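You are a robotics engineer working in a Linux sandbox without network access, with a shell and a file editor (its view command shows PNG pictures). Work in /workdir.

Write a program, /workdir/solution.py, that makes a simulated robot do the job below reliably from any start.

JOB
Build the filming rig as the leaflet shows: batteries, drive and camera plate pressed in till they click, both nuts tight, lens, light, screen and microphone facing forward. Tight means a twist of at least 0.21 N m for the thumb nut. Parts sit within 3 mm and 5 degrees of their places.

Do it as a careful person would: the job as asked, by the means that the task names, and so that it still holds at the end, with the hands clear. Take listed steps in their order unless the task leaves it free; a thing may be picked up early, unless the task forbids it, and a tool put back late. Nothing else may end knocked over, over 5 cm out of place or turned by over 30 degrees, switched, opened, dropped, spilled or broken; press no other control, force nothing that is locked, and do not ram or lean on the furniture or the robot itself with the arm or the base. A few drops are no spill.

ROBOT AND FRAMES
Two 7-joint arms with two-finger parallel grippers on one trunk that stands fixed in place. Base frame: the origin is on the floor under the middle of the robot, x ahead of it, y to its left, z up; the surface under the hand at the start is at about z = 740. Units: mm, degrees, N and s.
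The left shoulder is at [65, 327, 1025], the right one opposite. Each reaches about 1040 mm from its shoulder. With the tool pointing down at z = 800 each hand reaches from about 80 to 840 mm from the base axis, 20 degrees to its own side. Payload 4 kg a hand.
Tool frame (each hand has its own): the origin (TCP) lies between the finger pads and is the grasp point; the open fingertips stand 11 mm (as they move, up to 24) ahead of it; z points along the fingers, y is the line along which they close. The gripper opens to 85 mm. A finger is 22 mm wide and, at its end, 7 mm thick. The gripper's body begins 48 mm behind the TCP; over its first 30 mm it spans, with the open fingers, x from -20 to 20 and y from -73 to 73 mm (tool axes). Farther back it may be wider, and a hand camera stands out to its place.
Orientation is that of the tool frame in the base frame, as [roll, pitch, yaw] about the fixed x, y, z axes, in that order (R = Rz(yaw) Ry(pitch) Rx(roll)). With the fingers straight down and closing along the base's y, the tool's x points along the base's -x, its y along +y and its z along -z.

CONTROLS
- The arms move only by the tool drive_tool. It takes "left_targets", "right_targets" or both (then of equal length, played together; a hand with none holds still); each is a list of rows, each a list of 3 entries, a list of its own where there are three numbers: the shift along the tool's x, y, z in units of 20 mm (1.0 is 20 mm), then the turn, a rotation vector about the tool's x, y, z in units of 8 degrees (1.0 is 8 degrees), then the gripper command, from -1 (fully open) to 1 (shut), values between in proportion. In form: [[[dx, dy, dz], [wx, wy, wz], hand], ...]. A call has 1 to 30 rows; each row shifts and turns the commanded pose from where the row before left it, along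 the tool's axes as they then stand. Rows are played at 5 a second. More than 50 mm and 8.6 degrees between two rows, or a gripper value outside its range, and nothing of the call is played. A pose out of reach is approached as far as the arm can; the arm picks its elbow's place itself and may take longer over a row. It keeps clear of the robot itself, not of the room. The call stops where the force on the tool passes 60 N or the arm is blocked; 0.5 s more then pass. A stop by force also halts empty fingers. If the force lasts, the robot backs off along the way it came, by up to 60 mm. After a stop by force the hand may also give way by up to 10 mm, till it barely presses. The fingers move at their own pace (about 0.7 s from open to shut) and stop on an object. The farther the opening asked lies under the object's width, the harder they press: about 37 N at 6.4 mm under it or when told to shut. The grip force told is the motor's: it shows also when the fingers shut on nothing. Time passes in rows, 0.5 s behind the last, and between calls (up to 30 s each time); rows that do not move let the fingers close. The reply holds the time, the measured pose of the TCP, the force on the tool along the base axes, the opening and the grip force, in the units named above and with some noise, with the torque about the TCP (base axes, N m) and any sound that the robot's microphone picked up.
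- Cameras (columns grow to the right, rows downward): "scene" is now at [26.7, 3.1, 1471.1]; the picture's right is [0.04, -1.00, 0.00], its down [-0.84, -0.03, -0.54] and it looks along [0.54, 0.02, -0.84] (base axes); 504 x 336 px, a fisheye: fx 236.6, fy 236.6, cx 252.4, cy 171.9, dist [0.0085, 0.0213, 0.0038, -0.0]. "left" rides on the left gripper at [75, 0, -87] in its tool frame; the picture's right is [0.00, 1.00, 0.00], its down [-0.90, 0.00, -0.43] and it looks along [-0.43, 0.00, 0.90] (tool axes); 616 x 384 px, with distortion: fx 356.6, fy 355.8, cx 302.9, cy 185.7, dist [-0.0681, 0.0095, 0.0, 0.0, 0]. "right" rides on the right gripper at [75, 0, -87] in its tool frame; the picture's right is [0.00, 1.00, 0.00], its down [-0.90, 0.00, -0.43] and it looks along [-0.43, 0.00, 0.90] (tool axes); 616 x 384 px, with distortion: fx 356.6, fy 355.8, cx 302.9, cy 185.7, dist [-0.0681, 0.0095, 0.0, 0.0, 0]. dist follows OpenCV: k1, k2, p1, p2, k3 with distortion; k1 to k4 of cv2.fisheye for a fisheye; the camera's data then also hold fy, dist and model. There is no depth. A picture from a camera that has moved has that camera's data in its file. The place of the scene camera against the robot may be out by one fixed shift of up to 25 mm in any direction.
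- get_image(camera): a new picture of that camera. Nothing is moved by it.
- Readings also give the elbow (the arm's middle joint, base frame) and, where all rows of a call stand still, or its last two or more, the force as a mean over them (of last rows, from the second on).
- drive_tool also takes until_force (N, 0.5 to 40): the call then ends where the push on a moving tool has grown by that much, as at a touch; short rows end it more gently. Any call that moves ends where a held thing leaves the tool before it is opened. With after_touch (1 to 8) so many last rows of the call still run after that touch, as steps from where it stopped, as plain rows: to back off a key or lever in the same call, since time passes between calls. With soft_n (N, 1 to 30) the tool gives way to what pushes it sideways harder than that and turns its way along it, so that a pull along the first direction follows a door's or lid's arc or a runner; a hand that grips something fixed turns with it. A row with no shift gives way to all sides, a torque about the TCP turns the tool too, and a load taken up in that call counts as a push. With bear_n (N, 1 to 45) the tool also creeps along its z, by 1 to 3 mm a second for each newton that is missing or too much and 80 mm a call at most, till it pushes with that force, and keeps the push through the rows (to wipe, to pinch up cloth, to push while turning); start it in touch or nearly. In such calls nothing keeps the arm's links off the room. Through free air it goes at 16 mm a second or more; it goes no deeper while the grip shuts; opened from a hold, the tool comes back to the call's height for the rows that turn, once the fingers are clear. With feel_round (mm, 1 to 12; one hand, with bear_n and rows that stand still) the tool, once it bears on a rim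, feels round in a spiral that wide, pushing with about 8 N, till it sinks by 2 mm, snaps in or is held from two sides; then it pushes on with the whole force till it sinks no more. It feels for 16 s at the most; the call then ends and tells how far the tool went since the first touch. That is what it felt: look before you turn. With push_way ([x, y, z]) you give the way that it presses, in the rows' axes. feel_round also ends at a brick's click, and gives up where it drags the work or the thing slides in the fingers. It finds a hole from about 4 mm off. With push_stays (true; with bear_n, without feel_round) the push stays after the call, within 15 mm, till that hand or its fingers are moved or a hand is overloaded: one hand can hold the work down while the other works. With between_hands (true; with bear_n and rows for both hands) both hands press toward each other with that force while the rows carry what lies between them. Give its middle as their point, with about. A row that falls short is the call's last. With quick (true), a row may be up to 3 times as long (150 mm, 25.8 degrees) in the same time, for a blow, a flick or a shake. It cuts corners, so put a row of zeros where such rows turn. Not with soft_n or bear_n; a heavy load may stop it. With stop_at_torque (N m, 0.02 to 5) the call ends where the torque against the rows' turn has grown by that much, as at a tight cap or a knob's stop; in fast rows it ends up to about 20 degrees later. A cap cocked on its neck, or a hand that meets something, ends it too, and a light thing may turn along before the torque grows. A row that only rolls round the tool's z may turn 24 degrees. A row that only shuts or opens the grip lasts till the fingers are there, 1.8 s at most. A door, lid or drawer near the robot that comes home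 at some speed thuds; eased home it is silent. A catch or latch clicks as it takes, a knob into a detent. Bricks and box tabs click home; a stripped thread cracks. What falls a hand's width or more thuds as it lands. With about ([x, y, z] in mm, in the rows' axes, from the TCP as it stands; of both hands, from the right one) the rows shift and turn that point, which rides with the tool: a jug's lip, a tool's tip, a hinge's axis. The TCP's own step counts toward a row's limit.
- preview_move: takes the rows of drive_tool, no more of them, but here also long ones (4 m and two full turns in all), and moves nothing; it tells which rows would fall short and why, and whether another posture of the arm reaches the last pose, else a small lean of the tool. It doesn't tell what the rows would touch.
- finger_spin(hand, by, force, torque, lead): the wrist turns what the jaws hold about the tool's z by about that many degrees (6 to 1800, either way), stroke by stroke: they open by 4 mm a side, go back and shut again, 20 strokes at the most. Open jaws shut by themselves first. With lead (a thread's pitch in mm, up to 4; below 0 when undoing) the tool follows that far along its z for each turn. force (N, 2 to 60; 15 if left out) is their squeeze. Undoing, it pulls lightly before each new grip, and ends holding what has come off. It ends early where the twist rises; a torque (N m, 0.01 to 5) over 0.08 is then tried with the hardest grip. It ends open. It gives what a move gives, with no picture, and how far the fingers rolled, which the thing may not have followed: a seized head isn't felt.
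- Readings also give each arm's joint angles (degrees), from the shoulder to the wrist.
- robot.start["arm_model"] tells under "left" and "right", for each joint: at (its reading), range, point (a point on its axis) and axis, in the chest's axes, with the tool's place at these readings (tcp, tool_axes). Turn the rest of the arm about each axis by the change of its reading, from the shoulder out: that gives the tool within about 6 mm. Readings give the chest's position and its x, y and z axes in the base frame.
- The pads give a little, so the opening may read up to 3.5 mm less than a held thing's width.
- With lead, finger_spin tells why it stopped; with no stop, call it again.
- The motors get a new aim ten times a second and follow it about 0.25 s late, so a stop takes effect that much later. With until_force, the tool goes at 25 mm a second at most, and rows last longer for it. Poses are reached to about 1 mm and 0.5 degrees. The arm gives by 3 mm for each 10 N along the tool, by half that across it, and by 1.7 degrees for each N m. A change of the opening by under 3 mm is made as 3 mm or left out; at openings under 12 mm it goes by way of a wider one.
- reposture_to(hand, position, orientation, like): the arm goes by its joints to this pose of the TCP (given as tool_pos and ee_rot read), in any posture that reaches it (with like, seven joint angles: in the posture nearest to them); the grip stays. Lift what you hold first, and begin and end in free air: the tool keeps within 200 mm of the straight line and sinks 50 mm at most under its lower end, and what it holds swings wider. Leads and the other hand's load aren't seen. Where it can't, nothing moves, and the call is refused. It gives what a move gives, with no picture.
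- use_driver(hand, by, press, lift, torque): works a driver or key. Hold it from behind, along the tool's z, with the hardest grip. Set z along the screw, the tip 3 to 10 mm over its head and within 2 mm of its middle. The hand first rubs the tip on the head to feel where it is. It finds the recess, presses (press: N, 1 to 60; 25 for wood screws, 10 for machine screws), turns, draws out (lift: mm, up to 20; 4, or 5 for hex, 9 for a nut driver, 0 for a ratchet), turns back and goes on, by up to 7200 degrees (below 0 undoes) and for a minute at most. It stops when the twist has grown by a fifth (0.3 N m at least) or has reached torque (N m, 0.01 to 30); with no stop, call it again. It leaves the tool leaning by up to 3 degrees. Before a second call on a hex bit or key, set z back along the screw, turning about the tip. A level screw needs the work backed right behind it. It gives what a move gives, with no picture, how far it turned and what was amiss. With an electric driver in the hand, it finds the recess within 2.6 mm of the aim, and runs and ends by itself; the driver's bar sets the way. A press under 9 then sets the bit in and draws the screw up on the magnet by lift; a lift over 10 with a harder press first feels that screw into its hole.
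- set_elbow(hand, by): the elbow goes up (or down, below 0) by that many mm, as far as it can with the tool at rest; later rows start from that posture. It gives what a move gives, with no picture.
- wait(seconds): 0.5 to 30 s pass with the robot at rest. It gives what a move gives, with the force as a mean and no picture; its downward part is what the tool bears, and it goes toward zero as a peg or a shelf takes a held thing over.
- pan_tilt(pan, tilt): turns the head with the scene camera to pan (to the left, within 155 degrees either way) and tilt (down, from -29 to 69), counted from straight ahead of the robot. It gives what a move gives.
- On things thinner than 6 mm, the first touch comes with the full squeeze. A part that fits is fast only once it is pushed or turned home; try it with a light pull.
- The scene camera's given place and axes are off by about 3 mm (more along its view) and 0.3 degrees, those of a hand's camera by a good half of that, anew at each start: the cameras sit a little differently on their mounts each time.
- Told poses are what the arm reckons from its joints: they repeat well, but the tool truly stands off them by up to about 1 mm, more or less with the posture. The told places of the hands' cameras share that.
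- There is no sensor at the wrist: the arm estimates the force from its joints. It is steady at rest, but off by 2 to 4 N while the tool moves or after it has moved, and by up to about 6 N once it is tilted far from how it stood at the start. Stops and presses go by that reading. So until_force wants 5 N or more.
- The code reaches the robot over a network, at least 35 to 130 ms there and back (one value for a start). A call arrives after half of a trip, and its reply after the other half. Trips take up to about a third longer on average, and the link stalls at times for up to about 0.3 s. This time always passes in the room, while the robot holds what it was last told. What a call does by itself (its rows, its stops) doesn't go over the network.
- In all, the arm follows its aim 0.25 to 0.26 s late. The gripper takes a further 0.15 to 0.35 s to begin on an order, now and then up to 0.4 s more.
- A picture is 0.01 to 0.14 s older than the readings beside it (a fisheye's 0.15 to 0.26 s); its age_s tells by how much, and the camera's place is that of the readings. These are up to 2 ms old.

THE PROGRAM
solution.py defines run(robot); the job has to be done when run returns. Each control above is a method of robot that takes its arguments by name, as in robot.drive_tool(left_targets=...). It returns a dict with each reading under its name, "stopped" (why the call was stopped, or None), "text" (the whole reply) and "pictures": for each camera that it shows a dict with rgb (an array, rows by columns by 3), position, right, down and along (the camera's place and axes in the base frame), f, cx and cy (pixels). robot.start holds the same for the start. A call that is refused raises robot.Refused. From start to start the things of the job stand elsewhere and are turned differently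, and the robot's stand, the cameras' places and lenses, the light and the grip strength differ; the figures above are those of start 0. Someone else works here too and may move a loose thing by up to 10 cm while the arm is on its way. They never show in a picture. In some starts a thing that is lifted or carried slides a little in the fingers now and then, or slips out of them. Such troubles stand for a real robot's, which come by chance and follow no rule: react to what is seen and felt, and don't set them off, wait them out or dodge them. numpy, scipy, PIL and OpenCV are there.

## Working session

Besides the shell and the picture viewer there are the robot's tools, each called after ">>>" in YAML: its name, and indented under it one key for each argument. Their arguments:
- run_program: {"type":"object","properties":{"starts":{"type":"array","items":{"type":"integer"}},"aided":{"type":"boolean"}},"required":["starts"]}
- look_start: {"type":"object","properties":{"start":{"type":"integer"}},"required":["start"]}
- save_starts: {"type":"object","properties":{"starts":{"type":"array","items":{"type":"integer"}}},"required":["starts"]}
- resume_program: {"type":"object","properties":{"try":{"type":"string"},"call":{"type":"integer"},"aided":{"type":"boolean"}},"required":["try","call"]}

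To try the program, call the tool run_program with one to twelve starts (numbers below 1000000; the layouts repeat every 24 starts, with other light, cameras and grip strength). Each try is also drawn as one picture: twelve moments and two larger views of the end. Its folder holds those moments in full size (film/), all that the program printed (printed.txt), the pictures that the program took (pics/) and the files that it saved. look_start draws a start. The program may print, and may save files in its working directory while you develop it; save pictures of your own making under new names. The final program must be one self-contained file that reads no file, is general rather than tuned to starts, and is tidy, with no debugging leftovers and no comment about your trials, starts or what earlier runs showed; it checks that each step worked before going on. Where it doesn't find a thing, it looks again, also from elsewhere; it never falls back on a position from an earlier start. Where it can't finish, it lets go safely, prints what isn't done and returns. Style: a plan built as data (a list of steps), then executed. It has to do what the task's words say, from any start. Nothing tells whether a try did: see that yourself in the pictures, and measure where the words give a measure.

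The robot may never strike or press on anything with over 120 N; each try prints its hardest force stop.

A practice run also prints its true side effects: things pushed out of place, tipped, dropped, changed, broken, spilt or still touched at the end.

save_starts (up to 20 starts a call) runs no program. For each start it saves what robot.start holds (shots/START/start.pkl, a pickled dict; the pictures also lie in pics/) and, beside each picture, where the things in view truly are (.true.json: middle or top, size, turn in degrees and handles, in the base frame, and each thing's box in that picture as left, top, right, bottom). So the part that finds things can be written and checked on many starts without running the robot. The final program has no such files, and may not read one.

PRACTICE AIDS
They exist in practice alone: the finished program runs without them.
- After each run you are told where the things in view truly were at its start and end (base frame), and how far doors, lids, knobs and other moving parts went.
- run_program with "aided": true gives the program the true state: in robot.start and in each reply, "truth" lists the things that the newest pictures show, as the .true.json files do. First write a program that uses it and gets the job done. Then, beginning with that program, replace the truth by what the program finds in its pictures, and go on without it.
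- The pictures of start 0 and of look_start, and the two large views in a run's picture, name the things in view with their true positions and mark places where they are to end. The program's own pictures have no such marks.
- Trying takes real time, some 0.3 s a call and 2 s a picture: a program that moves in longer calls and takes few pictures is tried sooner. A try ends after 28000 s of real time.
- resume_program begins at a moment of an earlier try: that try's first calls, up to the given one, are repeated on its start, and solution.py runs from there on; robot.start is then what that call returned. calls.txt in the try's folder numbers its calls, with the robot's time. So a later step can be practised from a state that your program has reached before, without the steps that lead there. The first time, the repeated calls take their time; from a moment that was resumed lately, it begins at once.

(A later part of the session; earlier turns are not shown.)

```bash
cd /workdir; cat src/h_handle.py
```

```text
# ---------------------------------------------------------------------------- handling

SURVEY_Z = TABLE_Z + 355


class Handler:
    """Looks, carries and sets down, with one arm over the bench at a time."""

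    def __init__(self, robot):
        self.arms = {hand: Arm(robot, hand) for hand in SIDES}
        self.arm = self.arms['left']
        self.bench = Bench()
        self.surveys, self.calibrated = 0, False

    def way_up(self, tool):
        """Poses that lead from a tool pose to where hand and load swing clear of all parts."""
        arm = self.arm
        top = max([BOARD_Z + 140] + [apply(pose, shape.corners)[:, 2].max() for shape, pose in self.bench.bodies()])
        tips = apply(inverse(arm.load.grasp.tool), arm.load.kind.shape.corners) if arm.load else np.zeros((1, 3))
        length = max(norm(tips + WRIST_TO_TCP * Z).max(), WRIST_TO_TCP + 25)
        rise = max(top + 45 + length - apply(tool, -WRIST_TO_TCP * Z)[2], 0)
        return [within_reach(arm.hand, shift(z=min(rise / 2, 90)) @ tool), eased(arm.hand, shift(z=rise) @ tool)]

    def in_lane(self, tool):
        """The pose drawn back from whatever stands behind the board."""
        behind = apply(inverse(self.bench.board), tool[:3, 3])[0] - self.bench.half[0]
        return shift(-max(behind + 130, 0)) @ tool if tool[2, 3] < SURVEY_Z - 10 else tool

    def facing(self, pose, point):
        """The pose, tilted about the wrist as far as it has to be for the camera to see a point ahead of it."""
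        for _ in range(8):
            _, down, along = apply(inverse(pose @ self.arm.mount), point)
            tilted = about_wrist(pose, 5 * unit(swing(pose[:3, 2], point - pose[:3, 3])))
            if down > -0.3 * along and angle_between(pose[:3, 2], point - pose[:3, 3]) < 40:
                break
            pose = tilted if strain(self.arm.hand, tilted) < np.inf else pose
        return pose

    def asides(self, tool, distance=70):
        """Two poses high over a tool pose, the handier first, from which the camera sees it at a slant."""
        top = self.way_up(tool)[-1]
        across = distance * unit(top[:3, 1] * [1, 1, 0])
        sides = [within_reach(self.arm.hand, shift(*(side * across)) @ top) for side in (-1, 1)]
        return sorted(sides, key=lambda pose: 2 * pose[0, 3] + norm(to_wrist(self.arm.hand, pose)))

    def look_over(self, part, tool):
        """Views of a part at a tool pose: upright ones if the tool leans far, and one of a panel or its back."""
        poses, views, outward = self.asides(tool)[:1], [], heading(tool[:3, 3] - shoulder(self.arm.hand))
        if angle_between(tool[:3, 2], -Z) > 20:
            poses = self.asides(placed(tool[:3, 3], pointing_down(outward)))
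        if part.kind.panel:
            yaw = outward + wrap(2 * (heading(part.pose[:, 1]) + 90 - outward)) / 2
            poses.insert(0, self.asides(placed(tool[:3, 3], pointing_down(yaw)), 125)[0])
        for pose in poses:
            self.fly_over(self.facing(pose, apply(part.pose, part.kind.shape.middle)))
            views.append(self.look())
        return views

    def climb(self):
        way = self.way_up(self.arm.aim)
        if self.bench.board is not None and not close_to(self.arm.aim, self.in_lane(way[-1]), 8, 1):
            self.arm.move(*way, self.in_lane(way[-1]))

    def park(self):
        if not close_to(self.arm.aim, self.arm.parking, 20, 10):
            self.climb()
            self.arm.swing_to(self.arm.parking)

    def use(self, hand):
        if hand != self.arm.hand:
            self.park()
            self.arm = self.arms[hand]
        return self.arm

    def fly_over(self, tool):
        """Brings the hand to the clear pose over a tool pose."""
        top = self.way_up(tool)[-1]
        if not close_to(self.way_up(self.arm.aim)[-1], top, 90, 25):
            self.climb()
            self.arm.swing_to(self.in_lane(top), tool)
        if not close_to(self.arm.aim, top, 2, 1):
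            self.arm.move(*self.way_up(self.arm.aim), top)

    def come_down(self, tool):
        self.arm.move(*reversed(self.way_up(tool)), tool)

    def look(self):
        view, part = self.arm.look(), self.arm.load
        if part:
            if not self.arm.holds(part.grasp.width):
                raise Setback(f'the {part.kind.name} slipped out of the fingers')
            part.pose = view.tool @ inverse(part.grasp.tool)
            view.blockers.append(part.body)
        return view

    def load_is_steady(self, view):
        """Renews the grasp from how the load now looks in the fingers; tells whether it has hardly slid."""
        part, grasp, bare = self.arm.load, self.arm.load.grasp, copy.copy(view)
        if grasp.blind:
            return True
        bare.blockers, pads = view.blockers[:1], view.tool @ shift(z=10)
        move, support = fit([bare], [(grasp.appearance, part.pose)], (), HELD_FIRM, SHARP[2:], pads)
        results = [(1.05 * support, move)]
        for x, z, pitch in itertools.product((0, -5, 5), (0, -5, 5, 11, 19), (0, -9, 9, -20, 20, -35, 35)):
            guess = pads @ shift(x, 0, z) @ turn(pitch * Y) @ inverse(pads)
            move, support = fit([bare], [(grasp.appearance, guess @ part.pose)], (), HELD_SLIDING, SHARP, pads)
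            move = move @ guess
            way, angle = apply(move, pads[:3, 3]) - pads[:3, 3], norm(turn_of(move))
            oddness = (angle / 30) ** 2 + (norm(way[:2]) / 20) ** 2 + (way[2] / (18 if way[2] > 0 else 50)) ** 2
            results.append((support * (1 - min(oddness, 0.3)), move))
        _, move = highest(results)
        steady, part.pose = close_to(move @ part.pose, part.pose, 3, 2), move @ part.pose
        part.grasp = replace(grasp, tool=inverse(part.pose) @ view.tool)
        return steady

    def survey(self):
        """Photographs the whole bench with both hands, from other places each time, and finds all parts."""
        bench, views = self.bench, {}
        for hand in SIDES:
            self.use(hand)
            self.park()
        for hand in SIDES:
            self.use(hand)
            views[hand] = [self.look()]
        if bench.board is None:
            bench.find_board(sum(views.values(), []))
        depth, spread = ((110, 0), (135, 50), (70, -50))[self.surveys % 3]
        self.surveys += 1
        for hand, side in SIDES.items():
            arm = self.use(hand)
            spots = [(-depth, 450), (-depth, 270), (-depth, 90), (depth, 90), (depth, 270), (depth, 450)]
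            for x, y in spots:
                spot = apply(bench.board, [x - 30, side * (y + spread), SURVEY_Z - BOARD_Z])
                arm.swing_to(within_reach(hand, placed(spot, pointing_down(0, 25))))
                views[hand].append(self.look())
        bench.find_board(sum(views.values(), []))
        bench.find_rig(sum(views.values(), []))
        if not self.calibrated:
            for hand in reversed(SIDES):
                self.calibrate_camera(hand, views[hand])
            self.calibrated = True
            bench.move_rig(bench.fit_rig(best_views(sum(views.values(), []), bench.base.pose[:3, 3], 6))[1])
        bench.take_stock(sum(views.values(), []))

    def calibrate_camera(self, hand, views):
        """Adds three views of the base to a hand's views, and finds from all how its camera sits."""
        arm, spot = self.use(hand), self.bench.base.pose[:3, 3] + [-20, 40 * SIDES[hand], 190]
        for yaw in (-120, 0, 120):
            arm.swing_to(within_reach(hand, placed(spot, pointing_down(heading(spot - shoulder(hand)) + yaw))))
            views.append(self.look())
        arm.mount = calibrate(views, *self.bench.base.body)

    def take(self, transfer):
        """Looks at a part once more from close by; if it lies as planned, grips it and lifts it."""
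        arm, part, grasp, tool = self.use(transfer.hand), transfer.part, transfer.grasp, transfer.pick.tool
        upward = unit(Z - tool[2, 1] * tool[:3, 1])
        hover = within_reach(arm.hand, shift(*(65 * upward)) @ tool)
        self.climb()
        arm.set_opening(max(transfer.pick.opening, 40))
        views = self.look_over(part, hover)
        self.fly_over(hover)
        self.come_down(hover)
        views.append(self.look())
        flips = part.kind.flips if part.kind.tilt(part.pose) > 35 else []
        score, pose = highest(self.bench.refine(views, part, part.pose @ flip) for flip in (np.eye(4), *flips))
        pose = part.kind.nearest(pose, part.pose)
        if score < (PLAUSIBLE if close_to(pose, part.pose, 9, 15) else CONVINCING):
            raise Setback(f'the {part.kind.name} is not where it was')
        planned, part.pose = part.pose, self.bench.faced(views, part, pose)
        if not close_to(part.pose, planned, 5, 6):
            return
        tool = part.pose @ inverse(planned) @ tool
        arm.set_opening(transfer.pick.opening)
        arm.aim = hover
        arm.line(within_reach(arm.hand, shift(*(50 * upward)) @ tool), shift(*(30 * upward)) @ tool, tool,
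                 stride=5, until_force=TOUCH + 1)
        if not close_to(arm.pose, tool, 4, 2):
            raise Setback(f'the fingers met something beside the {part.kind.name}')
        arm.set_opening(0)
        if not arm.holds(grasp.width):
            raise Setback(f'the fingers did not close on the {part.kind.name}')
        view, error, shape = arm.look(), inverse(tool) @ arm.pose, part.kind.shape
        pose = view.tool @ inverse(grasp.tool @ shift(*(error[:3, 3] * [1, 0, 1])) @ turn(turn_of(error) * Y))
        pose = fit([view], [(shape, pose)], (), HELD_FIRM, FINE, view.tool)[0] @ pose
        part.grasp = replace(grasp, tool=inverse(pose) @ view.tool, appearance=as_seen(view, shape, pose))
        arm.load, part.clicked = part, False
        if not arm.line(shift(z=20) @ arm.aim, stride=5, until_force=20):
            self.let_go()
            raise Setback(f'the {part.kind.name} did not come up in the fingers')

    def let_go(self):
        """Opens the fingers a little; a load is taken to stay where it is."""
        arm, part = self.arm, self.arm.load
        if part:
            part.pose = arm.pose @ inverse(part.grasp.tool) if arm.holds(part.grasp.width) else None
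            part.grasp = arm.load = None
        arm.set_opening(max(arm.width + PLACE_PLAY[0], 15))

    def set_down(self, target=None):
        """Sets the load down at a target or on a free spot, letting go a little early if the fingers need it."""
        arm, part = self.arm, self.arm.load
        planner, heights = Planner(self.bench, part), (0, 1.5, 5, 12)
        target = target or planner.stopover()
        target = Target([shift(z=height) @ pose for height in heights for pose in target.poses],
                        [cost + 20 * height for height in heights for cost in target.costs])
        for _ in range(4):
            tool = planner.reach(arm.hand, target, part.grasp).tool
            tool = planner.any_spot(arm.hand) if tool is None else tool
            self.fly_over(tool)
            if self.load_is_steady(self.look()):
                self.come_down(shift(z=target.rise) @ tool)
                arm.line(shift(z=-6) @ tool, stride=3, until_force=TOUCH - 1)
                self.let_go()
                return
        raise Setback(f'the {part.kind.name} keeps sliding in the fingers')

    def recover(self):
        """Frees the hand after a setback, keeping a load that it still holds."""
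        arm = self.arm
        arm.line(arm.aim)
        if not arm.holds(arm.load.grasp.width) if arm.load else arm.opening == 0:
            self.let_go()
        self.climb()
```

```bash
cd /workdir; cat src/i_build.py
```

```text
# ---------------------------------------------------------------------------- building

ATTEMPTS = 16
STOPOVER_COST = 50.0
SEARCHES = ({'force': 11, 'feel_round': 2}, {'force': 18, 'feel_round': 4}, {'force': 18, 'feel_round': 2})
CLICK_FORCE = 44.0
PUSHES = ({'force': CLICK_FORCE / 2}, *[{'force': CLICK_FORCE}] * 2, {'force': CLICK_FORCE, 'feel_round': 2})
SHOE_PLAY, MICROPHONE_TAIL = 6.0, (0, 50, 9.75)
NUT_TORQUE, NUT_PITCH, NUT_TRAVEL, FIRST_STROKE = 0.38, 1.25, 7.5, 250.0


@dataclass
class Step:
    """One step of the leaflet: a part goes straight down onto a host and is then finished.

    The part meets its host at entry mm over its seat, and is lowered to proud mm over it.
    """
    title: str
    kind: Kind
    host: Kind
    seat: tuple
    entry: float
    proud: float
    finish: Callable


class Builder(Handler):
    """Carries out the steps."""

    def host(self, step):
        return next(part for part in self.bench.rig if part.kind is step.host)

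    def seat(self, step):
        return self.host(step).pose @ shift(*step.seat)

    def target(self, step):
        """The seat, or the way into it from where the part may be let go if the fingers have no room."""
        if step.kind is NUT:
            return Target([self.seat(step) @ shift(z=NUT_TRAVEL)], [0], 20, lean=5, roll=FIRST_STROKE)
        heights = np.linspace(0, max(0.65 * step.entry, step.proud + 3), 6)
        return Target([self.seat(step) @ shift(z=height) for height in heights], 8 * np.sqrt(heights), step.entry + 10)

    def height_over_seat(self, step, pose):
        """How high a part stands over its seat; infinite if it is not in line with it."""
        kind, seat = step.kind, self.seat(step)
        offset = inverse(seat) @ kind.nearest(pose, seat)
        way, axis = apply(offset, kind.shape.middle) - kind.shape.middle, kind.round_about
        angle = norm(turn_of(offset)) if axis is None else angle_between(offset[:3, :3] @ axis, axis)
        return abs(way[2]) if norm(way[:2]) < 2.5 and angle < 5 else np.inf

    def loose(self, step):
        return [part for part in self.bench.parts
                if part.kind is step.kind and part.pose is not None and not (part.in_rig or part.grasp)]

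    def carry_out(self, step):
        """Works at a step till it is done, looking the bench over again after each setback."""
        upset, stopovers = self.bench.stands is None, 0
        for attempt in range(1, ATTEMPTS + 1):
            try:
                if upset:
                    self.recover()
                    self.survey()
                upset = False
                seated = [p for p in self.loose(step) if self.height_over_seat(step, p.pose) < step.proud + 2]
                part = seated[0] if seated else self.bring(step, STOPOVER_COST * (1 + 3 * stopovers))
                if part:
                    step.finish(self, step, part)
                    part.pose, part.in_rig = part.kind.settled(part.pose), True
                    return
                stopovers += 1
            except Setback as setback:
                print(f'{step.title}: {setback}')
                upset = True
                if attempt == ATTEMPTS:
                    raise
        raise Setback(f'the {step.kind.name} could not be brought to its seat')

    def fetch(self, step, stopover_cost):
        """Takes a part for a step. Returns where it has to stop over first, if anywhere."""
        planners = [Planner(self.bench, part) for part in self.loose(step)]
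        if not planners:
            raise Setback(f'no {step.kind.name} is in sight')
        seat = self.target(step)
        side, stopover = unit((self.seat(step) - self.bench.base.pose)[:2, 3]), None
        best = min((planner.transfer(planner.part.pose, seat) for planner in planners),
                   key=lambda way: way.cost - (way.part.pose[:2, 3] @ side / 10 if way.part else 0))
        for planner in planners if best.cost > stopover_cost + 70 else ():
            place = planner.stopover(seat)
            transfer = planner.transfer(planner.part.pose, place)
            transfer.cost += stopover_cost
            if transfer.cost < best.cost:
                best, stopover = transfer, place
        if best.part is None:
            self.draw_out(random.choice(planners))
            raise Setback(f'the {step.kind.name} lay where it could not be gripped')
        self.take(best)
        return stopover

    def bring(self, step, stopover_cost):
        """Returns a part that is lowered into its seat and still held, or None if it lies on the board yet."""
        loaded = [hand for hand, arm in self.arms.items() if arm.load]
        stopover = None if loaded else self.fetch(step, stopover_cost)
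        part = self.use(loaded[0]).load if loaded else self.arm.load
        if not part or stopover is None and self.insert(step, part):
            return part
        self.set_down(stopover or Planner(self.bench, part).stopover(self.target(step)))
        return None

    def insert(self, step, part):
        """Lines the held part up by sight and lowers it; tells whether it went in."""
        arm, host, misses = self.arm, self.host(step), 0

        def goal(height):
            return shift(z=height) @ host.pose @ on_host @ part.grasp.tool

        for _ in range(7):
            tool = Planner(self.bench, part).reach(arm.hand, self.target(step), part.grasp).tool
            if tool is None or misses == (1 if part.grasp.blind else 2):
                break
            early = self.height_over_seat(step, tool @ inverse(part.grasp.tool))
            on_host = inverse(host.pose) @ shift(z=-early) @ tool @ inverse(part.grasp.tool)
            self.fly_over(within_reach(arm.hand, goal(step.entry + 20)))
            if not self.check_approach():
                continue
            self.come_down(within_reach(arm.hand, goal(step.entry + 20)))
            if not self.check_approach(host):
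                continue
            arm.settle(goal(step.entry + 8))
            if self.lower(step, goal(0), early):
                return True
            misses += 1
        return False

    def check_approach(self, host=None):
        """Renews the pose of the rig, and of a host with play in it, if they show. Tells whether the load is steady."""
        view, bench = self.look(), self.bench
        if sum(t.weight.sum() for t in trace([view], [part.body for part in bench.rig], (), 1)) > 40:
            support, move = bench.fit_rig([view])
            if support < 1.4 * PLAUSIBLE:
                raise Setback('the rig is not where it was')
            bench.move_rig(move)
            if host not in (None, bench.base):
                host.pose = scored([view], *host.body, bench.bodies(host), freedom=HELD_FIRM, tolerances=FINE)[1]
        return self.load_is_steady(view)

    def lower(self, step, seated, early):
        """Lowers the load to early mm over its seat, feeling for the opening if it lands before that."""
        arm, enough = self.arm, max(step.proud, early) + 2.5
        inside = np.clip(step.entry - 4, enough, max(enough, 20))
        arm.clicked = False

        def height():
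            return arm.pose[2, 3] - seated[2, 3]

        for search in (*SEARCHES, None):
            drop = height() - early + 5
            if arm.reading('contact_force')[2] < 2 * TOUCH:
                arm.line(shift(z=-drop) @ arm.aim, stride=3 if drop < 40 else 5, until_force=TOUCH)
            if not arm.holds(arm.load.grasp.width):
                raise Setback(f'the {step.kind.name} slipped out of the fingers')
            if search is None or height() < enough:
                break
            arm.bear_down(**search)
            if height() < enough:
                break
        return height() < inside

    def inspect(self, step, part, doubt=0.95):
        """Draws the empty hand back, looks at the part twice and returns its height over the seat.

        The part counts as seated if it fits there doubt times as well as at its present pose.
        """
        arm = self.arm
        part.pose = self.seat(step) if part.pose is None else part.pose
        arm.move(shift(z=25) @ arm.aim, within_reach(arm.hand, shift(z=60) @ arm.aim), stride=26)
        arm.set_opening(max(arm.opening, 45))
        views = [self.look()]
        views += self.look_over(part, arm.aim)
        self.bench.move_rig(self.bench.fit_rig(views)[1])
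        seated, left = (scored(views, part.kind.shape, guess, self.bench.bodies(part), freedom=SETTLED, tolerances=FINE)
                        for guess in (self.seat(step), part.kind.nearest(part.pose, self.seat(step))))
        score, pose = seated if seated[0] > doubt * left[0] else left
        part.pose = self.bench.faced(views, part, pose)
        height = self.height_over_seat(step, part.pose)
        if score < PLAUSIBLE or height > step.entry + 2:
            raise Setback(f'the {part.kind.name} is not seen in its place')
        return height

    def reach_over(self, part, grasps, opening):
        """Brings whichever empty hand suits best to just over one of several tool poses on a part."""
        planner, target = Planner(self.bench, part), Target([part.pose], [0], 20)
        hand, reach = min(((hand, planner.reach(hand, target, grasp)) for hand in SIDES for grasp in grasps),
                          key=lambda option: option[1].cost + 10 * (option[0] != self.arm.hand))
        if reach.tool is None:
            raise Setback(f'the {part.kind.name} is out of reach')
        self.use(hand)
        self.fly_over(reach.tool)
        self.arm.set_opening(opening)
        self.come_down(shift(z=target.rise) @ reach.tool)
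        return reach.tool

    def poise(self, part, spot, gap=0):
        """Brings the empty fingers over a spot of a part, and returns the tool pose at which they would meet it."""
        tips = (placed(spot, pointing_down(heading(part.pose[:, 0]) + yaw, lean))
                for yaw in range(0, 360, 45) for lean in (0, -15, 15))
        pokes = [Grasp(inverse(part.pose) @ tip @ shift(z=-fingertip(gap)), gap) for tip in tips]
        return self.reach_over(part, pokes, gap)

    def touch_top(self, part, spot, gap=0):
        """Like poise, and then brings the fingers down till they touch."""
        tool = self.poise(part, spot, gap)
        self.arm.clicked = False
        self.arm.line(shift(z=-3) @ tool, stride=3, until_force=TOUCH)
        return tool

    def draw_out(self, planner):
        """Draws a part that cannot be gripped to where it has more room, with the fingertips on its top."""
        part = planner.part
        skin = apply(part.pose, part.kind.shape.skin)
        self.touch_top(part, skin[np.argmax(skin[:, 2] - norm((skin - skin.mean(axis=0))[:, :2]) / 4)])
        self.arm.bear_down(TOUCH + 1, planner.way_out())

    def press_top(self, step, part, force):
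        """Presses on a part with the shut fingers and returns the height over the seat that they feel."""
        body, part.pose = part.kind.shape.solids[0], self.seat(step)
        tool = self.touch_top(part, apply(part.pose, body.middle + body.half * Z), 16 if part.kind is GRIP else 0)
        for share in (0.5, 1.0, 1.0):
            self.arm.bear_down(share * force)
        return self.arm.pose[2, 3] - tool[2, 3]

    def let_rest(self, step, part):
        if part.grasp:
            self.let_go()
            if self.inspect(step, part) < 2.5:
                return
        self.press_top(step, part, 12)
        if self.inspect(step, part) > 3:
            raise Setback(f'the {part.kind.name} stands proud')

    def lay_in(self, step, part):
        """Lets the microphone rest and eases its tail down, since its heavy head can tip the cradle in the shoe."""
        depth = 3 if part.grasp else 5
        if part.grasp:
            self.let_go()
        part.pose = self.seat(step)
        slant = part.pose[:3, :3] @ [0, -0.6, 0.8]
        tool = self.poise(part, apply(part.pose, MICROPHONE_TAIL))
        self.arm.settle(shift(*(16 * slant)) @ tool)
        self.arm.line(shift(*(-depth * slant)) @ tool, stride=1, until_force=TOUCH)
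        self.arm.move(shift(*(6 * slant)) @ tool, stride=1)
        part.pose = self.host(step).pose @ turn(SHOE_PLAY * X) @ shift(*step.seat)
        if self.inspect(step, part, doubt=1.05) > 2.5 or part.kind.tilt(part.pose) > 4:
            raise Setback('the microphone does not lie level')

    def push_home(self, step, part):
        """Pushes a held part down if the fingers are over its middle, gripping it higher if they would be in the way."""
        arm, width, seat = self.arm, part.grasp.width, self.seat(step)
        tip = apply(inverse(part.kind.nearest(part.pose, seat)) @ part.pose @ part.grasp.tool, fingertip(width) * Z)
        if norm(tip[:2]) > 8 or arm.aim[2, 2] > -0.9 or arm.clicked:
            return
        if tip[2] < step.entry + 1:
            arm.set_opening(width + 6)
            arm.move(shift(z=seat[2, 3] + step.entry + 5 - apply(arm.pose, fingertip(width) * Z)[2]) @ arm.aim)
            arm.set_opening(0)
        for push in PUSHES:
            if arm.holds(width) and not arm.clicked:
                arm.bear_down(**push)

    def click_in(self, step, part):
        """Pushes the part home as it is held, or else by pressing on its top."""
        if part.grasp:
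            self.push_home(step, part)
            self.let_go()
            part.clicked = self.arm.clicked
            if self.inspect(step, part) < 2.5 and part.clicked:
                return
        height = self.press_top(step, part, CLICK_FORCE)
        part.clicked |= self.arm.clicked
        if height > (3 if part.clicked else 1):
            raise Setback(f'the {part.kind.name} has not clicked')

    def start_thread(self):
        """Turns the held nut most of a turn onto its rod, and tries with a light pull whether it has caught."""
        arm = self.arm
        touch, axis = arm.pose, (arm.pose @ inverse(arm.load.grasp.tool))[:3, 3]
        stroke = np.array([0, 0, -1, 0, 0, -np.clip(spare_roll(arm.hand, arm.reading('joint angles')), 60, FIRST_STROKE)])
        arm.aim = touch
        arm.line(*(shift(z=-2) @ nudge(share * stroke, axis) @ touch for share in (0, 0.5, 1)), stop_at_torque=0.5)
        turned = placed([*arm.pose[:2, 3], touch[2, 3]], arm.pose)
        arm.line(shift(z=3) @ turned, stride=2)
        if arm.pose[2, 3] > touch[2, 3] + 1.2:
            self.set_down()
            raise Setback('the nut has not caught its thread')
        arm.move(shift(z=-1) @ turned)

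    def screw_down(self, step, part):
        """Runs a nut down till the twist rises, and once more to be sure that it turns no further."""
        pinch = part.kind.pinches[0]
        lift = 3.5 + fingertip(pinch.width)
        travel = NUT_TRAVEL if part.grasp else self.height_over_seat(step, part.pose)
        if part.grasp:
            self.start_thread()
        else:
            part.pose = self.seat(step) @ shift(z=travel)
            tool = self.reach_over(part, [Grasp(shift(z=lift) @ pointing_down(0), pinch.width)], pinch.width + 12)
            self.arm.move(tool, stride=3, until_force=TOUCH)
        arm, was_tight = self.arm, False
        part.grasp = arm.load = None
        for degrees in (360, 900, 900, 720, 720, 720, 720):
            rolled, tight = arm.spin(degrees, NUT_TORQUE, NUT_PITCH)
            travel = max(travel - NUT_PITCH * rolled / 360, 0)
            score, part.pose = scored([self.look()], part.kind.shape, self.seat(step) @ shift(z=travel),
                                      self.bench.bodies(part), freedom=SETTLED, tolerances=FINE)
            if score < PLAUSIBLE:
                raise Setback('the nut is not on its rod')
            if tight and was_tight:
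                break
            was_tight = tight
            spot = [*part.pose[:2, 3], self.seat(step)[2, 3] + travel + lift]
            arm.settle(placed(spot, pointing_down(heading(arm.pose[:, 0]))))
        else:
            raise Setback('the nut does not get tight')
        if self.inspect(step, part) > 2.5:
            raise Setback('the nut binds before it is down')

    def stand_clear(self):
        """Sets down what is still held and parks both arms."""
        for hand in (self.arm.hand, *SIDES):
            try:
                arm = self.use(hand)
                self.recover()
                if arm.load:
                    self.set_down()
                self.park()
            except Setback as setback:
                print(f'While standing clear: {setback}')


# ---------------------------------------------------------------------------- the plan
# Left and right are as seen from the rig's front, the side away from the batteries.

PLAN = [
    Step('press in the left battery', BATTERY, BASE, (-95, 46, 16), 8, 4.5, Builder.click_in),
    Step('press in the right battery', BATTERY, BASE, (-15, 46, 16), 8, 4.5, Builder.click_in),
    Step('press in the drive', DRIVE, BASE, (85, 50, 16), 13, 4.5, Builder.click_in),
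    Step('press in the camera plate', PLATE, BASE, (0, -20, 16), 5, 4, Builder.click_in),
    Step('set the camera on its plate', CAMERA, PLATE, (0, 0, 14), 7, 0.5, Builder.let_rest),
    Step('slide the left grip on', GRIP, BASE, (-110, -20, 16), 117, 1.5, Builder.let_rest),
    Step('slide the right grip on', GRIP, BASE, (110, -20, 16), 117, 1.5, Builder.let_rest),
    Step('lay the top bar on', BAR, BASE, (0, -20, 116), 17, 1.5, Builder.let_rest),
    Step('tighten the left thumb nut', NUT, BASE, (-110, -20, 124), 9, NUT_TRAVEL, Builder.screw_down),
    Step('tighten the right thumb nut', NUT, BASE, (110, -20, 124), 9, NUT_TRAVEL, Builder.screw_down),
    Step('stand the light in its shoe', LIGHT, BAR, (-60, 2.5, 8), 13, 1, Builder.let_rest),
    Step('stand the receiver in its shoe', RECEIVER, BAR, (0, 0, 8), 13, 1, Builder.let_rest),
    Step('stand the cradle in its shoe', CRADLE, BAR, (60, 0, 8), 13, 1, Builder.let_rest),
    Step('slide the filter into the light', FILTER, LIGHT, (0, -11.7, 26), 46, 1.5, Builder.let_rest),
    Step('lay the microphone in its cradle', MICROPHONE, CRADLE, (0, 0, 40), 15, 0.5, Builder.lay_in),
]


def run(robot):
    builder, remaining = Builder(robot), list(PLAN)
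    try:
        while remaining:
            builder.carry_out(remaining[0])
            remaining.pop(0)
    except Setback:
        print('Not done: ' + '; '.join(step.title for step in remaining))
    finally:
        builder.stand_clear()
```

```bash
cd /workdir; cat src/e_find.py
```

```text
# ----------------------------------------------------------------------------- finding

TABLE_Z = 740.0
BOARD_Z = TABLE_Z + 8
VOXEL = 4.0
PLAUSIBLE, CONVINCING = 0.2, 0.36


def best_views(views, point, count=5):
    showing = [view for view in views if view.project(point)[1]]
    return sorted(showing, key=lambda view: norm(view.eye - point) + 200 * ~view.unhidden(point[None], [])[0])[:count]


def colour_hull(views, tint, known, origin, cells):
    """For each voxel, how surely all views show the tint there, the known parts aside."""
    total = np.zeros((cells[2], cells[0], cells[1], 2), np.float32)
    for view in views:
        explained = view.cover(known)
        if tint == 'cell':
            explained &= (view.colours['green'] < 128) | view.cover([k for k in known if k[0] is BATTERY.shape])
        usable = ~(explained | view.cover(view.blockers))
        image = np.float32(np.dstack([usable * view.colours[tint] / 255, usable]))
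        for level, layer in enumerate(view.layers(image, origin, cells, VOXEL)):
            total[level] += layer
    return np.ascontiguousarray(((total[..., 0] / np.maximum(total[..., 1], 1.5)) ** 2).transpose(1, 2, 0))


@lru_cache(maxsize=None)
def templates(kind):
    """For each way of lying and each heading: the turn, and voxels in and around the part."""
    shape, chance = kind.shape, np.random.default_rng(0)
    skin, normals = (a[shape.skin_colours != 'metal'] for a in (shape.skin, shape.skin_normals))
    inner, outer = skin - min(2, shape.solids[0].half.min()) * normals, skin + 7 * normals
    turns, probes, drops = [], [], []
    for rest in kind.rests:
        beside = ~(shape.hides(outer, 1e4 * rest[2, :3]) | shape.hides(outer, -1e4 * rest[2, :3]))
        above = normals @ rest[2, :3] > 0.5
        share = (shape.distance(outer) > 4) * (0.8 * beside / beside.sum() + 0.2 * above / above.sum())
        pairs = np.stack([chance.choice(inner, 90), chance.choice(outer, 90, p=share / share.sum())], axis=1) - shape.middle
        upright = abs(rest[2, 2]) > 0.99
        sweep = 0 if upright and kind.round_about is Z else 90 if upright and kind.reversible else 180
        for angle in spaced(sweep, min(15, np.degrees(7 / shape.radius))):
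            turns.append(turn(angle * Z) @ rest)
            probes.append(np.round(apply(turns[-1], pairs) / VOXEL).astype(int))
            drops.append(-apply(rest, shape.corners - shape.middle)[:, 2].min())
    return turns, probes, drops


def proposals(views, kind, known, low, high, count):
    """The upright and the lying poses between two corners at which the part best fills its colour hull."""
    margin = kind.shape.radius + 12
    origin = np.array([low[0] - margin, low[1] - margin, TABLE_Z - 12])
    cells = [int(n) for n in np.ceil((high + margin * np.array([1, 1, 2]) - origin) / VOXEL)]
    hull = colour_hull(views, kind.shape.tint, known, origin, cells)
    strides, border = np.array(hull.strides) // hull.itemsize, int(margin / VOXEL)
    likely = ndimage.maximum_filter(hull.max(axis=2), 3) > 0.45
    pace = 1 if kind.shape.radius < 60 else 2
    columns = (pace * np.argwhere(likely[border:-border:pace, border:-border:pace]) + border) @ strides[:2]
    found = []
    for turned, probes, drop in zip(*templates(kind)):
        levels = np.round((np.arange(low[2], high[2] + 1, 2 * VOXEL) + drop - origin[2]) / VOXEL).astype(int)
        spots, offsets = (columns[:, None] + levels).ravel(), probes @ strides
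        for used, kept in ((14, 600), (40, 80), (90, 12)):
            values = hull.ravel().take(spots[:, None, None] + offsets[:used], mode='clip').mean(axis=1)
            scores = values[:, 0] - 0.8 * values[:, 1]
            order = np.argsort(-scores)[:kept]
            spots, scores = spots[order], scores[order]
        found += [(score, spot, turned) for score, spot in zip(scores, spots)]
    chosen = {True: [], False: []}
    for _, spot, turned in sorted(found, key=lambda item: -item[0]):
        middle, group = origin + VOXEL * np.array(np.unravel_index(spot, hull.shape)), chosen[turned[2, 2] > 0.999]
        if len(group) < count:
            near = [pose for pose in group if norm(apply(pose, kind.shape.middle) - middle) < 0.8 * kind.shape.radius]
            if len(near) < 3 and all(np.sum(pose[:3, :3] * turned[:3, :3]) < 2.8 for pose in near):
                group.append(shift(*middle) @ turned @ shift(*-kind.shape.middle))
    return chosen[True] + chosen[False]


class Bench:
    """What is known of the work place: the green board, its wooden stands and the parts."""

    def __init__(self, board=None, half=None):
        self.parts = [Part(kind, in_rig=kind is BASE) for kind in KIT]
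        self.base = self.parts[0]
        self.board, self.half, self.stands = board, half, None

    def bodies(self, *left_out):
        return [part.body for part in self.parts if part.pose is not None and not part.grasp and part not in left_out]

    def off_board(self, points):
        """How far the points lie outside the board's outline; negative over the board."""
        return np.max(np.abs(apply(inverse(self.board), points)[..., :2]) - self.half, axis=-1)

    def headroom(self, points, doubt):
        """How far the lowest point is above the table or the board, taken as larger by doubt."""
        return np.min(points[:, 2] - np.where(self.off_board(points) < doubt, BOARD_Z, TABLE_Z))

    def find_board(self, views):
        origin = np.array([100.0, -900.0, BOARD_Z])
        green = colour_hull(views, 'board', [], origin, (250, 450, 1))[..., 0] > 0.3
        green = ndimage.binary_opening(green, iterations=2)
        labels, count = ndimage.label(ndimage.binary_dilation(green, iterations=5))
        if not count:
            raise Setback('the board is not in view')
        cells = np.argwhere(green & (labels == np.bincount(labels[green]).argmax()))
        middle, size, angle = cv2.minAreaRect(np.float32(origin[:2] + VOXEL * cells))
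        quarters = round(angle / 90)
        self.board = shift(*middle, BOARD_Z) @ turn((angle - 90 * quarters) * Z)
        self.half = np.roll(size, quarters) / 2 + VOXEL

    def find_stands(self, views):
        origin = self.board[:3, 3] + [*-(self.half + 40), VOXEL]
        cells = (*np.int32((2 * self.half + 80) / VOXEL), 4)
        points = origin + VOXEL * np.argwhere(colour_hull(views, 'wood', self.bodies(), origin, cells) > 0.3)
        self.stands = points[self.off_board(points) < -12]

    def judge(self, views, part, pose):
        """Fits a loose part near a pose, standing or not. Returns a score from 0 to 1 and the pose."""
        kind, shape, others = part.kind, part.kind.shape, self.bodies(part)
        views = best_views(views, apply(pose, shape.solids[0].middle))
        results = [scored(views, shape, pose, others)]
        free = results[0][1]
        guess = next((kind.settled(p) for p in (free, pose) if close_to(kind.settled(p), p, np.inf, 15)), None)
        if guess is not None:
            if kind is BASE or np.ptp(shape.corners @ (kind.nearest(free, guess) - guess)[2, :3]) < 5.5:
                results = [] if kind is BASE else [scored(views, shape, guess, others, freedom=UPRIGHT)]
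            height = self.headroom(apply(guess, shape.corners), -3)
            score, guess = scored(views, shape, shift(z=-height * (abs(height) < 8)) @ guess, others, freedom=STANDING)
            results.append((1.15 * score, guess))
        score, pose = highest(results)
        above_ground = ramp(self.headroom(apply(pose, shape.corners), -8), -14, -3)
        return score * above_ground * (1.0 if kind.tilt(pose) < 35 else 0.85), pose

    def refine(self, views, part, pose):
        """Like judge, but also tries the part shifted lengthwise, where repeated edges can mislead a fit."""
        best, size = self.judge(views, part, pose), part.kind.shape.high - part.kind.shape.low
        steps = np.outer((0, -0.045, 0.045, -0.08, 0.08), size * (size == size.max()))
        return highest([best] + [self.judge(views, part, best[1] @ shift(*step)) for step in steps])

    def faced(self, views, part, pose):
        """The pose, turned round if the part's screen or lamp is rather seen on the other side."""
        kind, others = part.kind, self.bodies(part)
        if not kind.panel:
            return pose
        results = []
        for way, lead in ((pose, 1.0), (pose @ kind.turned(180 * Z), 0.0)):
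            score, fitted = scored(best_views(views, way[:3, 3]), kind.shape, way, others, freedom=SETTLED, tolerances=FINE)
            results.append((lead + 40 * score + sum(panel_vote(view, kind, fitted, others) for view in views), way))
        return highest(results)[1]

    def seek(self, views, part, on_rig=False):
        """The best (score, pose) for a part anywhere on or near the board, or else up on the rig."""
        kind, reach = part.kind, self.half + 110
        alike = ('plain', 'cell') if kind.shape.tint in ('plain', 'cell') else (kind.shape.tint,)
        known = [body for body in self.bodies(part) if body[0].tint in alike]
        low, high = self.board[:3, 3] - [*reach, BOARD_Z - TABLE_Z], self.board[:3, 3] + [*reach, 16]
        if on_rig:
            corners = apply(self.base.pose, BASE.shape.corners)
            low, high = corners.min(axis=0), corners.max(axis=0) + 16 * Z

        def credit(result):
            return result[0] * (1 - 0.4 * ramp(self.off_board(apply(result[1], kind.shape.middle)), 10, 70))

        def likeliest(count):
            best = sorted(found, key=credit)[-count:]
            return [result[1] for result in best if credit(result) >= 0.5 * credit(best[-1])]

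        guesses = proposals(views, kind, known, low, high, 6)
        heights = [self.headroom(apply(pose, kind.shape.corners), -3) for pose in guesses]
        guesses += [shift(z=-height) @ pose for pose, height in zip(guesses, heights) if 7 < height < 30]
        found = [self.judge(views, part, pose) for pose in guesses]
        found += [self.judge(views, part, pose @ flip) for pose in likeliest(5) for flip in kind.flips]
        found = [self.refine(views, part, pose) for pose in likeliest(4)]
        found += [self.refine(views, part, pose @ flip) for pose in likeliest(1) for flip in kind.flips]
        return max(found, key=credit, default=(0.0, None))

    def take_stock(self, views):
        """Confirms the loose parts where they were, and seeks those that are not clearly there."""
        loose = {part: 0.0 for part in self.parts if not part.in_rig and not part.grasp}
        for part in [part for part in loose if part.pose is not None]:
            loose[part], pose = self.judge(views, part, part.pose)
            part.pose = pose if loose[part] > PLAUSIBLE else None
        for part in [part for part in loose if loose[part] < CONVINCING]:
            score, pose = highest([self.seek(views, part), (loose[part], part.pose)])
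            if score < CONVINCING and part.first_pose is not None:
                aloft = self.seek(views, part, on_rig=True)
                score, pose = aloft if aloft[0] > 1.4 * score else (score, pose)
            if score > PLAUSIBLE:
                part.pose = self.faced(views, part, pose)
                part.first_pose = part.pose if part.first_pose is None else part.first_pose
        self.find_stands(views)

    @property
    def rig(self):
        return [part for part in self.parts if part.in_rig]

    def move_rig(self, move):
        for part in self.rig:
            part.pose = move @ part.pose

    def fit_rig(self, views, guess=np.eye(4)):
        """Fits the rig as a whole. Returns how well its edges agree, and how far it has moved."""
        bodies = [(part.kind.shape, guess @ part.pose) for part in self.rig]
        move, support = fit(views, bodies, self.bodies(*self.rig), LEVEL)
        return support, move @ guess

    def find_rig(self, views):
        _, pose = Bench(self.board, self.half).seek(views, Part(BASE))
        if self.base.pose is None:
            self.base.pose = pose
        if self.base.pose is None:
            raise Setback('the base is not in view')
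        guesses = [self.base.pose] + ([] if pose is None else [pose, pose @ turn(180 * Z)])
        support, move = highest(self.fit_rig(best_views(views, guess[:3, 3]), guess @ inverse(self.base.pose))
                                for guess in guesses)
        if support < PLAUSIBLE:
            raise Setback('the base is not in view')
        self.move_rig(move)
```

```bash
cd /workdir; cat src/a_geometry.py src/b_shapes.py
```

```text
"""Builds the filming rig of the leaflet with two arms and their hand cameras.

Every part is modelled as a few boxes and cylinders. The models are fitted to the
pictures to find the parts, to plan grasps that touch nothing else, and to check each
step. Poses are 4 x 4 matrices; units are mm, degrees, N and N m.
"""
import copy
import itertools
import random
import re
from dataclasses import dataclass, replace
from functools import cached_property, lru_cache
from typing import Callable

import cv2
import numpy as np
from scipy import ndimage
from scipy.spatial import ConvexHull
from scipy.spatial.transform import Rotation


class Setback(Exception):
    """A move or a step did not go as planned."""


# ---------------------------------------------------------------------------- geometry

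X, Y, Z = np.eye(3)


def shift(x=0.0, y=0.0, z=0.0):
    pose = np.eye(4)
    pose[:3, 3] = x, y, z
    return pose


def turn(vector):
    """The turn about an axis through the origin, as a rotation vector in degrees."""
    pose = np.eye(4)
    pose[:3, :3] = cv2.Rodrigues(np.radians(np.asarray(vector, float)))[0]
    return pose


def turn_of(pose):
    return Rotation.from_matrix(pose[:3, :3]).as_rotvec(degrees=True)


def pointing_down(yaw, lean=0.0):
    """The tool's orientation with its camera toward yaw and its fingers leaning that way."""
    return turn(yaw * Z) @ turn(-lean * Y) @ turn(180 * X)


def placed(position, orientation):
    pose = orientation.copy()
    pose[:3, 3] = position
    return pose


def inverse(pose):
    result = np.eye(4)
    result[:3, :3] = pose[:3, :3].T
    result[:3, 3] = -pose[:3, :3].T @ pose[:3, 3]
    return result


def close_to(a, b, distance, angle):
    return norm(a[:3, 3] - b[:3, 3]) < distance and norm(turn_of(inverse(a) @ b)) < angle


def apply(pose, points):
    return np.asarray(points) @ pose[:3, :3].T + pose[:3, 3]


def norm(vectors):
    return np.sqrt(np.sum(np.square(vectors), axis=-1))


def unit(vectors):
    return vectors / np.maximum(norm(vectors), 1e-9)[..., None]


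def angle_between(a, b):
    return np.degrees(np.arctan2(norm(np.cross(a, b)), np.dot(a, b)))


def swing(a, b):
    """The rotation vector of the shortest turn that takes direction a to b."""
    return unit(np.cross(a, b)) * angle_between(a, b)


def heading(vector):
    return np.degrees(np.arctan2(vector[1], vector[0]))


def wrap(angle):
    return (angle + 180.0) % 360.0 - 180.0


def spaced(half, step, least=1):
    """Evenly spread offsets within plus and minus half."""
    count = max(least, round(2 * half / step))
    return (np.arange(count) + 0.5) * 2 * half / count - half


# ------------------------------------------------------------------------------ shapes

@dataclass
class Solid:
    """A box, or a cylinder if it has an axis. With no thickness it is a mark on a face."""
    middle: np.ndarray
    half: np.ndarray
    colour: str
    rounding: float = 0.0
    axis: int = None
    facing: np.ndarray = None

    def frame(self):
        return np.roll(np.eye(3), -self.axis, axis=0), self.half[self.axis], self.half[self.axis - 1]

    def ring(self, step):
        (_, u, v), _, radius = self.frame()
        angles = spaced(np.pi, step / radius, 12)
        return np.outer(np.cos(angles), u) + np.outer(np.sin(angles), v)

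    def slabs(self):
        """Nine pairs of parallel planes that enclose the solid: normals and half widths."""
        if self.axis is None:
            return np.tile(np.eye(3), (3, 1)), np.tile(self.half, 3)
        (along, u, v), length, radius = self.frame()
        sides = [np.cos(a) * u + np.sin(a) * v for a in np.arange(8) * np.pi / 8]
        return np.array([along] + sides), np.array([length] + [radius] * 8)

    def edges(self, step):
        """Samples of rounded edges: core point, both faces' normals, radius, is a crease."""
        r = self.rounding
        if self.axis is None:
            core = np.maximum(self.half - r, 0)
            for k, i, j in itertools.product(range(3), (-1, 1), (-1, 1)):
                along, u, v = np.roll(np.eye(3), -k, axis=0) * [[1], [i], [j]]
                if core[k] > 1.4:
                    for s in spaced(core[k] - 0.7, step):
                        yield self.middle + (u + v) * core + s * along, u, v, r, True
            return
        (along, u, v), length, radius = self.frame()
        for out, i in itertools.product(self.ring(step), (-1, 1)):
            yield self.middle + i * (length - r) * along + (radius - r) * out, i * along, out, r, True
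        if length > 1.4:
            for s, i, j in itertools.product(spaced(length - r, step), (-1, 1), (-1, 1)):
                yield self.middle + s * along, i * u, j * v, radius, False

    def skin(self, step):
        """Samples of the surface: point and outward normal."""
        if self.axis is None:
            for k, i in itertools.product(range(3), (-1, 1)):
                out, u, v = np.roll(np.eye(3), -k, axis=0)
                for a, b in itertools.product(spaced(self.half @ u, step), spaced(self.half @ v, step)):
                    yield self.middle + i * out * self.half + a * u + b * v, i * out
            return
        (along, u, v), length, radius = self.frame()
        for out, s in itertools.product(self.ring(step), spaced(length, step)):
            yield self.middle + s * along + radius * out, out
        for a, b, i in itertools.product(spaced(radius, step), spaced(radius, step), (-1, 1)):
            if np.hypot(a, b) < radius:
                yield self.middle + i * length * along + a * u + b * v, i * along


def span(*extents):
    """Middle and half size from three extents, each a (low, high) pair or a centred width."""
    low, high = np.array([e if isinstance(e, tuple) else (-e / 2, e / 2) for e in extents], float).T
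    return (low + high) / 2, (high - low) / 2


def around(middle, width):
    return middle - width / 2, middle + width / 2


def box(x, y, z, colour, rounding=0.0, facing=None):
    return Solid(*span(x, y, z), colour, rounding, None, facing)


def post(x, y, z, diameter, colour, rounding=0.0, facing=None):
    return Solid(*span(around(x, diameter), around(y, diameter), z), colour, rounding, 2, facing)


def barrel(x, y, z, diameter, colour, rounding=0.0):
    return Solid(*span(around(x, diameter), y, around(z, diameter)), colour, rounding, 1)


class Shape:
    """A union of solids, sampled for drawing, colour tests and collision tests."""

    def __init__(self, tint, step, solids):
        self.tint = tint
        self.solids = [s for s in solids if s.facing is None]
        marks = [s for s in solids if s.facing is not None]
        self.normals, widths = (np.stack(a, axis=1) for a in zip(*(s.slabs() for s in self.solids)))
        self.widths = widths[..., None]
        self.offsets = np.sum(self.normals * [s.middle for s in self.solids], axis=2, keepdims=True)
        self.low = np.min([s.middle - s.half for s in self.solids], axis=0)
        self.high = np.max([s.middle + s.half for s in self.solids], axis=0)
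        self.middle, self.radius = (self.low + self.high) / 2, norm(self.high - self.low) / 2
        self._sample_edges(marks, step)
        self._sample_skin(marks, 1.5 * step)

    def _sample_edges(self, marks, step):
        rows = [(*e, k) for k, s in enumerate(self.solids) for e in s.edges(step)]
        core, u, v, radius, crease, owner = map(np.array, zip(*rows))
        corner = core + radius[:, None] * (u + v) * np.where(crease, 1.0, 0.71)[:, None]
        self.corners = core + radius[:, None] * (u + v) * 0.71
        self.hulls = [self.corners[owner == k] if s.axis is not None
                      else s.middle + s.half * list(itertools.product((-1, 1), repeat=3)) for k, s in enumerate(self.solids)]
        free = np.minimum(self.distance(corner + 0.3 * (u - v), owner),
                          self.distance(corner - 0.3 * (u - v), owner)) > 0
        rows = [(*row, np.cross(row[1], row[2])) for row, keep in zip(rows, free) if keep]
        for mark in marks:
            for point, a, b, _, _ in mark.edges(0.7 * step):
                if max(a @ mark.facing, b @ mark.facing) > 0.5:
                    rows.append((point, mark.facing, mark.facing, 0.0, True, -1, np.cross(a, b)))
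        self.edges = [np.array(column) for column in zip(*rows)]

    def _sample_skin(self, marks, step):
        rows = [(*p, s.colour, k) for k, s in enumerate(self.solids) for p in s.skin(step)]
        points, normals, colours, owner = map(np.array, zip(*rows))
        colours = colours.astype('U8')
        for mark in marks:
            inside = np.all(np.abs(points - mark.middle) < mark.half + 0.1, axis=1)
            colours[inside & (normals @ mark.facing > 0.5)] = mark.colour
        keep = self.distance(points + 0.3 * normals, owner) > 0
        self.skin, self.skin_normals, self.skin_colours = points[keep], normals[keep], colours[keep]
        self.points = np.vstack([self.skin, self.corners])

    def _heights(self, points):
        return self.normals @ points.T - self.offsets

    def distance(self, points, ignore=None):
        """Roughly how far the points lie outside the shape; negative inside."""
        gaps = (np.abs(self._heights(points)) - self.widths).max(axis=0)
        if ignore is not None:
            gaps[ignore, np.arange(len(points))] = 1.0
        return gaps.min(axis=0)

    def hides(self, points, eye, ignore=None):
        """Which points have one of the solids between them and the eye."""
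        start = self._heights(points)
        slope = self._heights(eye[None]) - start + 1e-9
        middle, half = -start / slope, (self.widths - 0.2) / np.abs(slope)
        hit = np.maximum((middle - half).max(axis=0), 0) < np.minimum((middle + half).min(axis=0), 1)
        if ignore is not None:
            hit &= np.arange(len(self.solids))[:, None] != ignore
        return hit.any(axis=0)

    def outline(self, eye):
        """The edge points seen from the eye: place, direction, outward normal, is silhouette, index."""
        core, u, v, radius, crease, owner, along = self.edges
        a, b = np.sum((eye - core) * u, axis=1), np.sum((eye - core) * v, axis=1)
        rim = (a > radius) != (b > radius)
        seen = rim | (crease & (a > radius))
        reach = np.maximum(np.hypot(a, b), radius + 1e-6)
        tangent = np.arctan2(b, a) + np.where(a > radius, 1, -1) * np.arccos(radius / reach)
        angle = np.where(rim, tangent, np.pi / 4)[:, None]
        outward = np.cos(angle) * u + np.sin(angle) * v
        points = core + radius[:, None] * outward
        seen[seen] = ~self.hides(points[seen], eye, owner[seen])
        return points[seen], along[seen], outward[seen], rim[seen], np.flatnonzero(seen)


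def fingertip(opening):
    """How far the fingertips stand ahead of the TCP; they swing on 57 mm links."""
    return np.sqrt(57.15 ** 2 - (opening / 2 - 5.5) ** 2) - 32.6


@lru_cache(maxsize=None)
def hand_shape(opening, fingers_only=False):
    tip, inner = fingertip(opening), opening / 2
    solids = []
    for width, near, far, low, high in ((22, 0, 7, 38, 0), (18, 7, 13, 36, 5), (27, 2, 21, 44, 34), (30, 2, 31, 62, 41)):
        for side in (-1, 1):
            across = tuple(sorted((side * (inner + near), side * (inner + far))))
            solids.append(box(width, across, (tip - low, tip - high), 'dark'))
    solids.append(box(40, 2 * max(64, inner + 32), (-95, -48), 'dark'))
    if not fingers_only:
        solids += [post(0, 0, (-330, -78), 92, 'dark'), box((-66, 94), 36, (-118, -74), 'dark'),
                   box((0, 76), 96, (-175, -125), 'white')]
    return Shape('plain', 40.0, solids)
```

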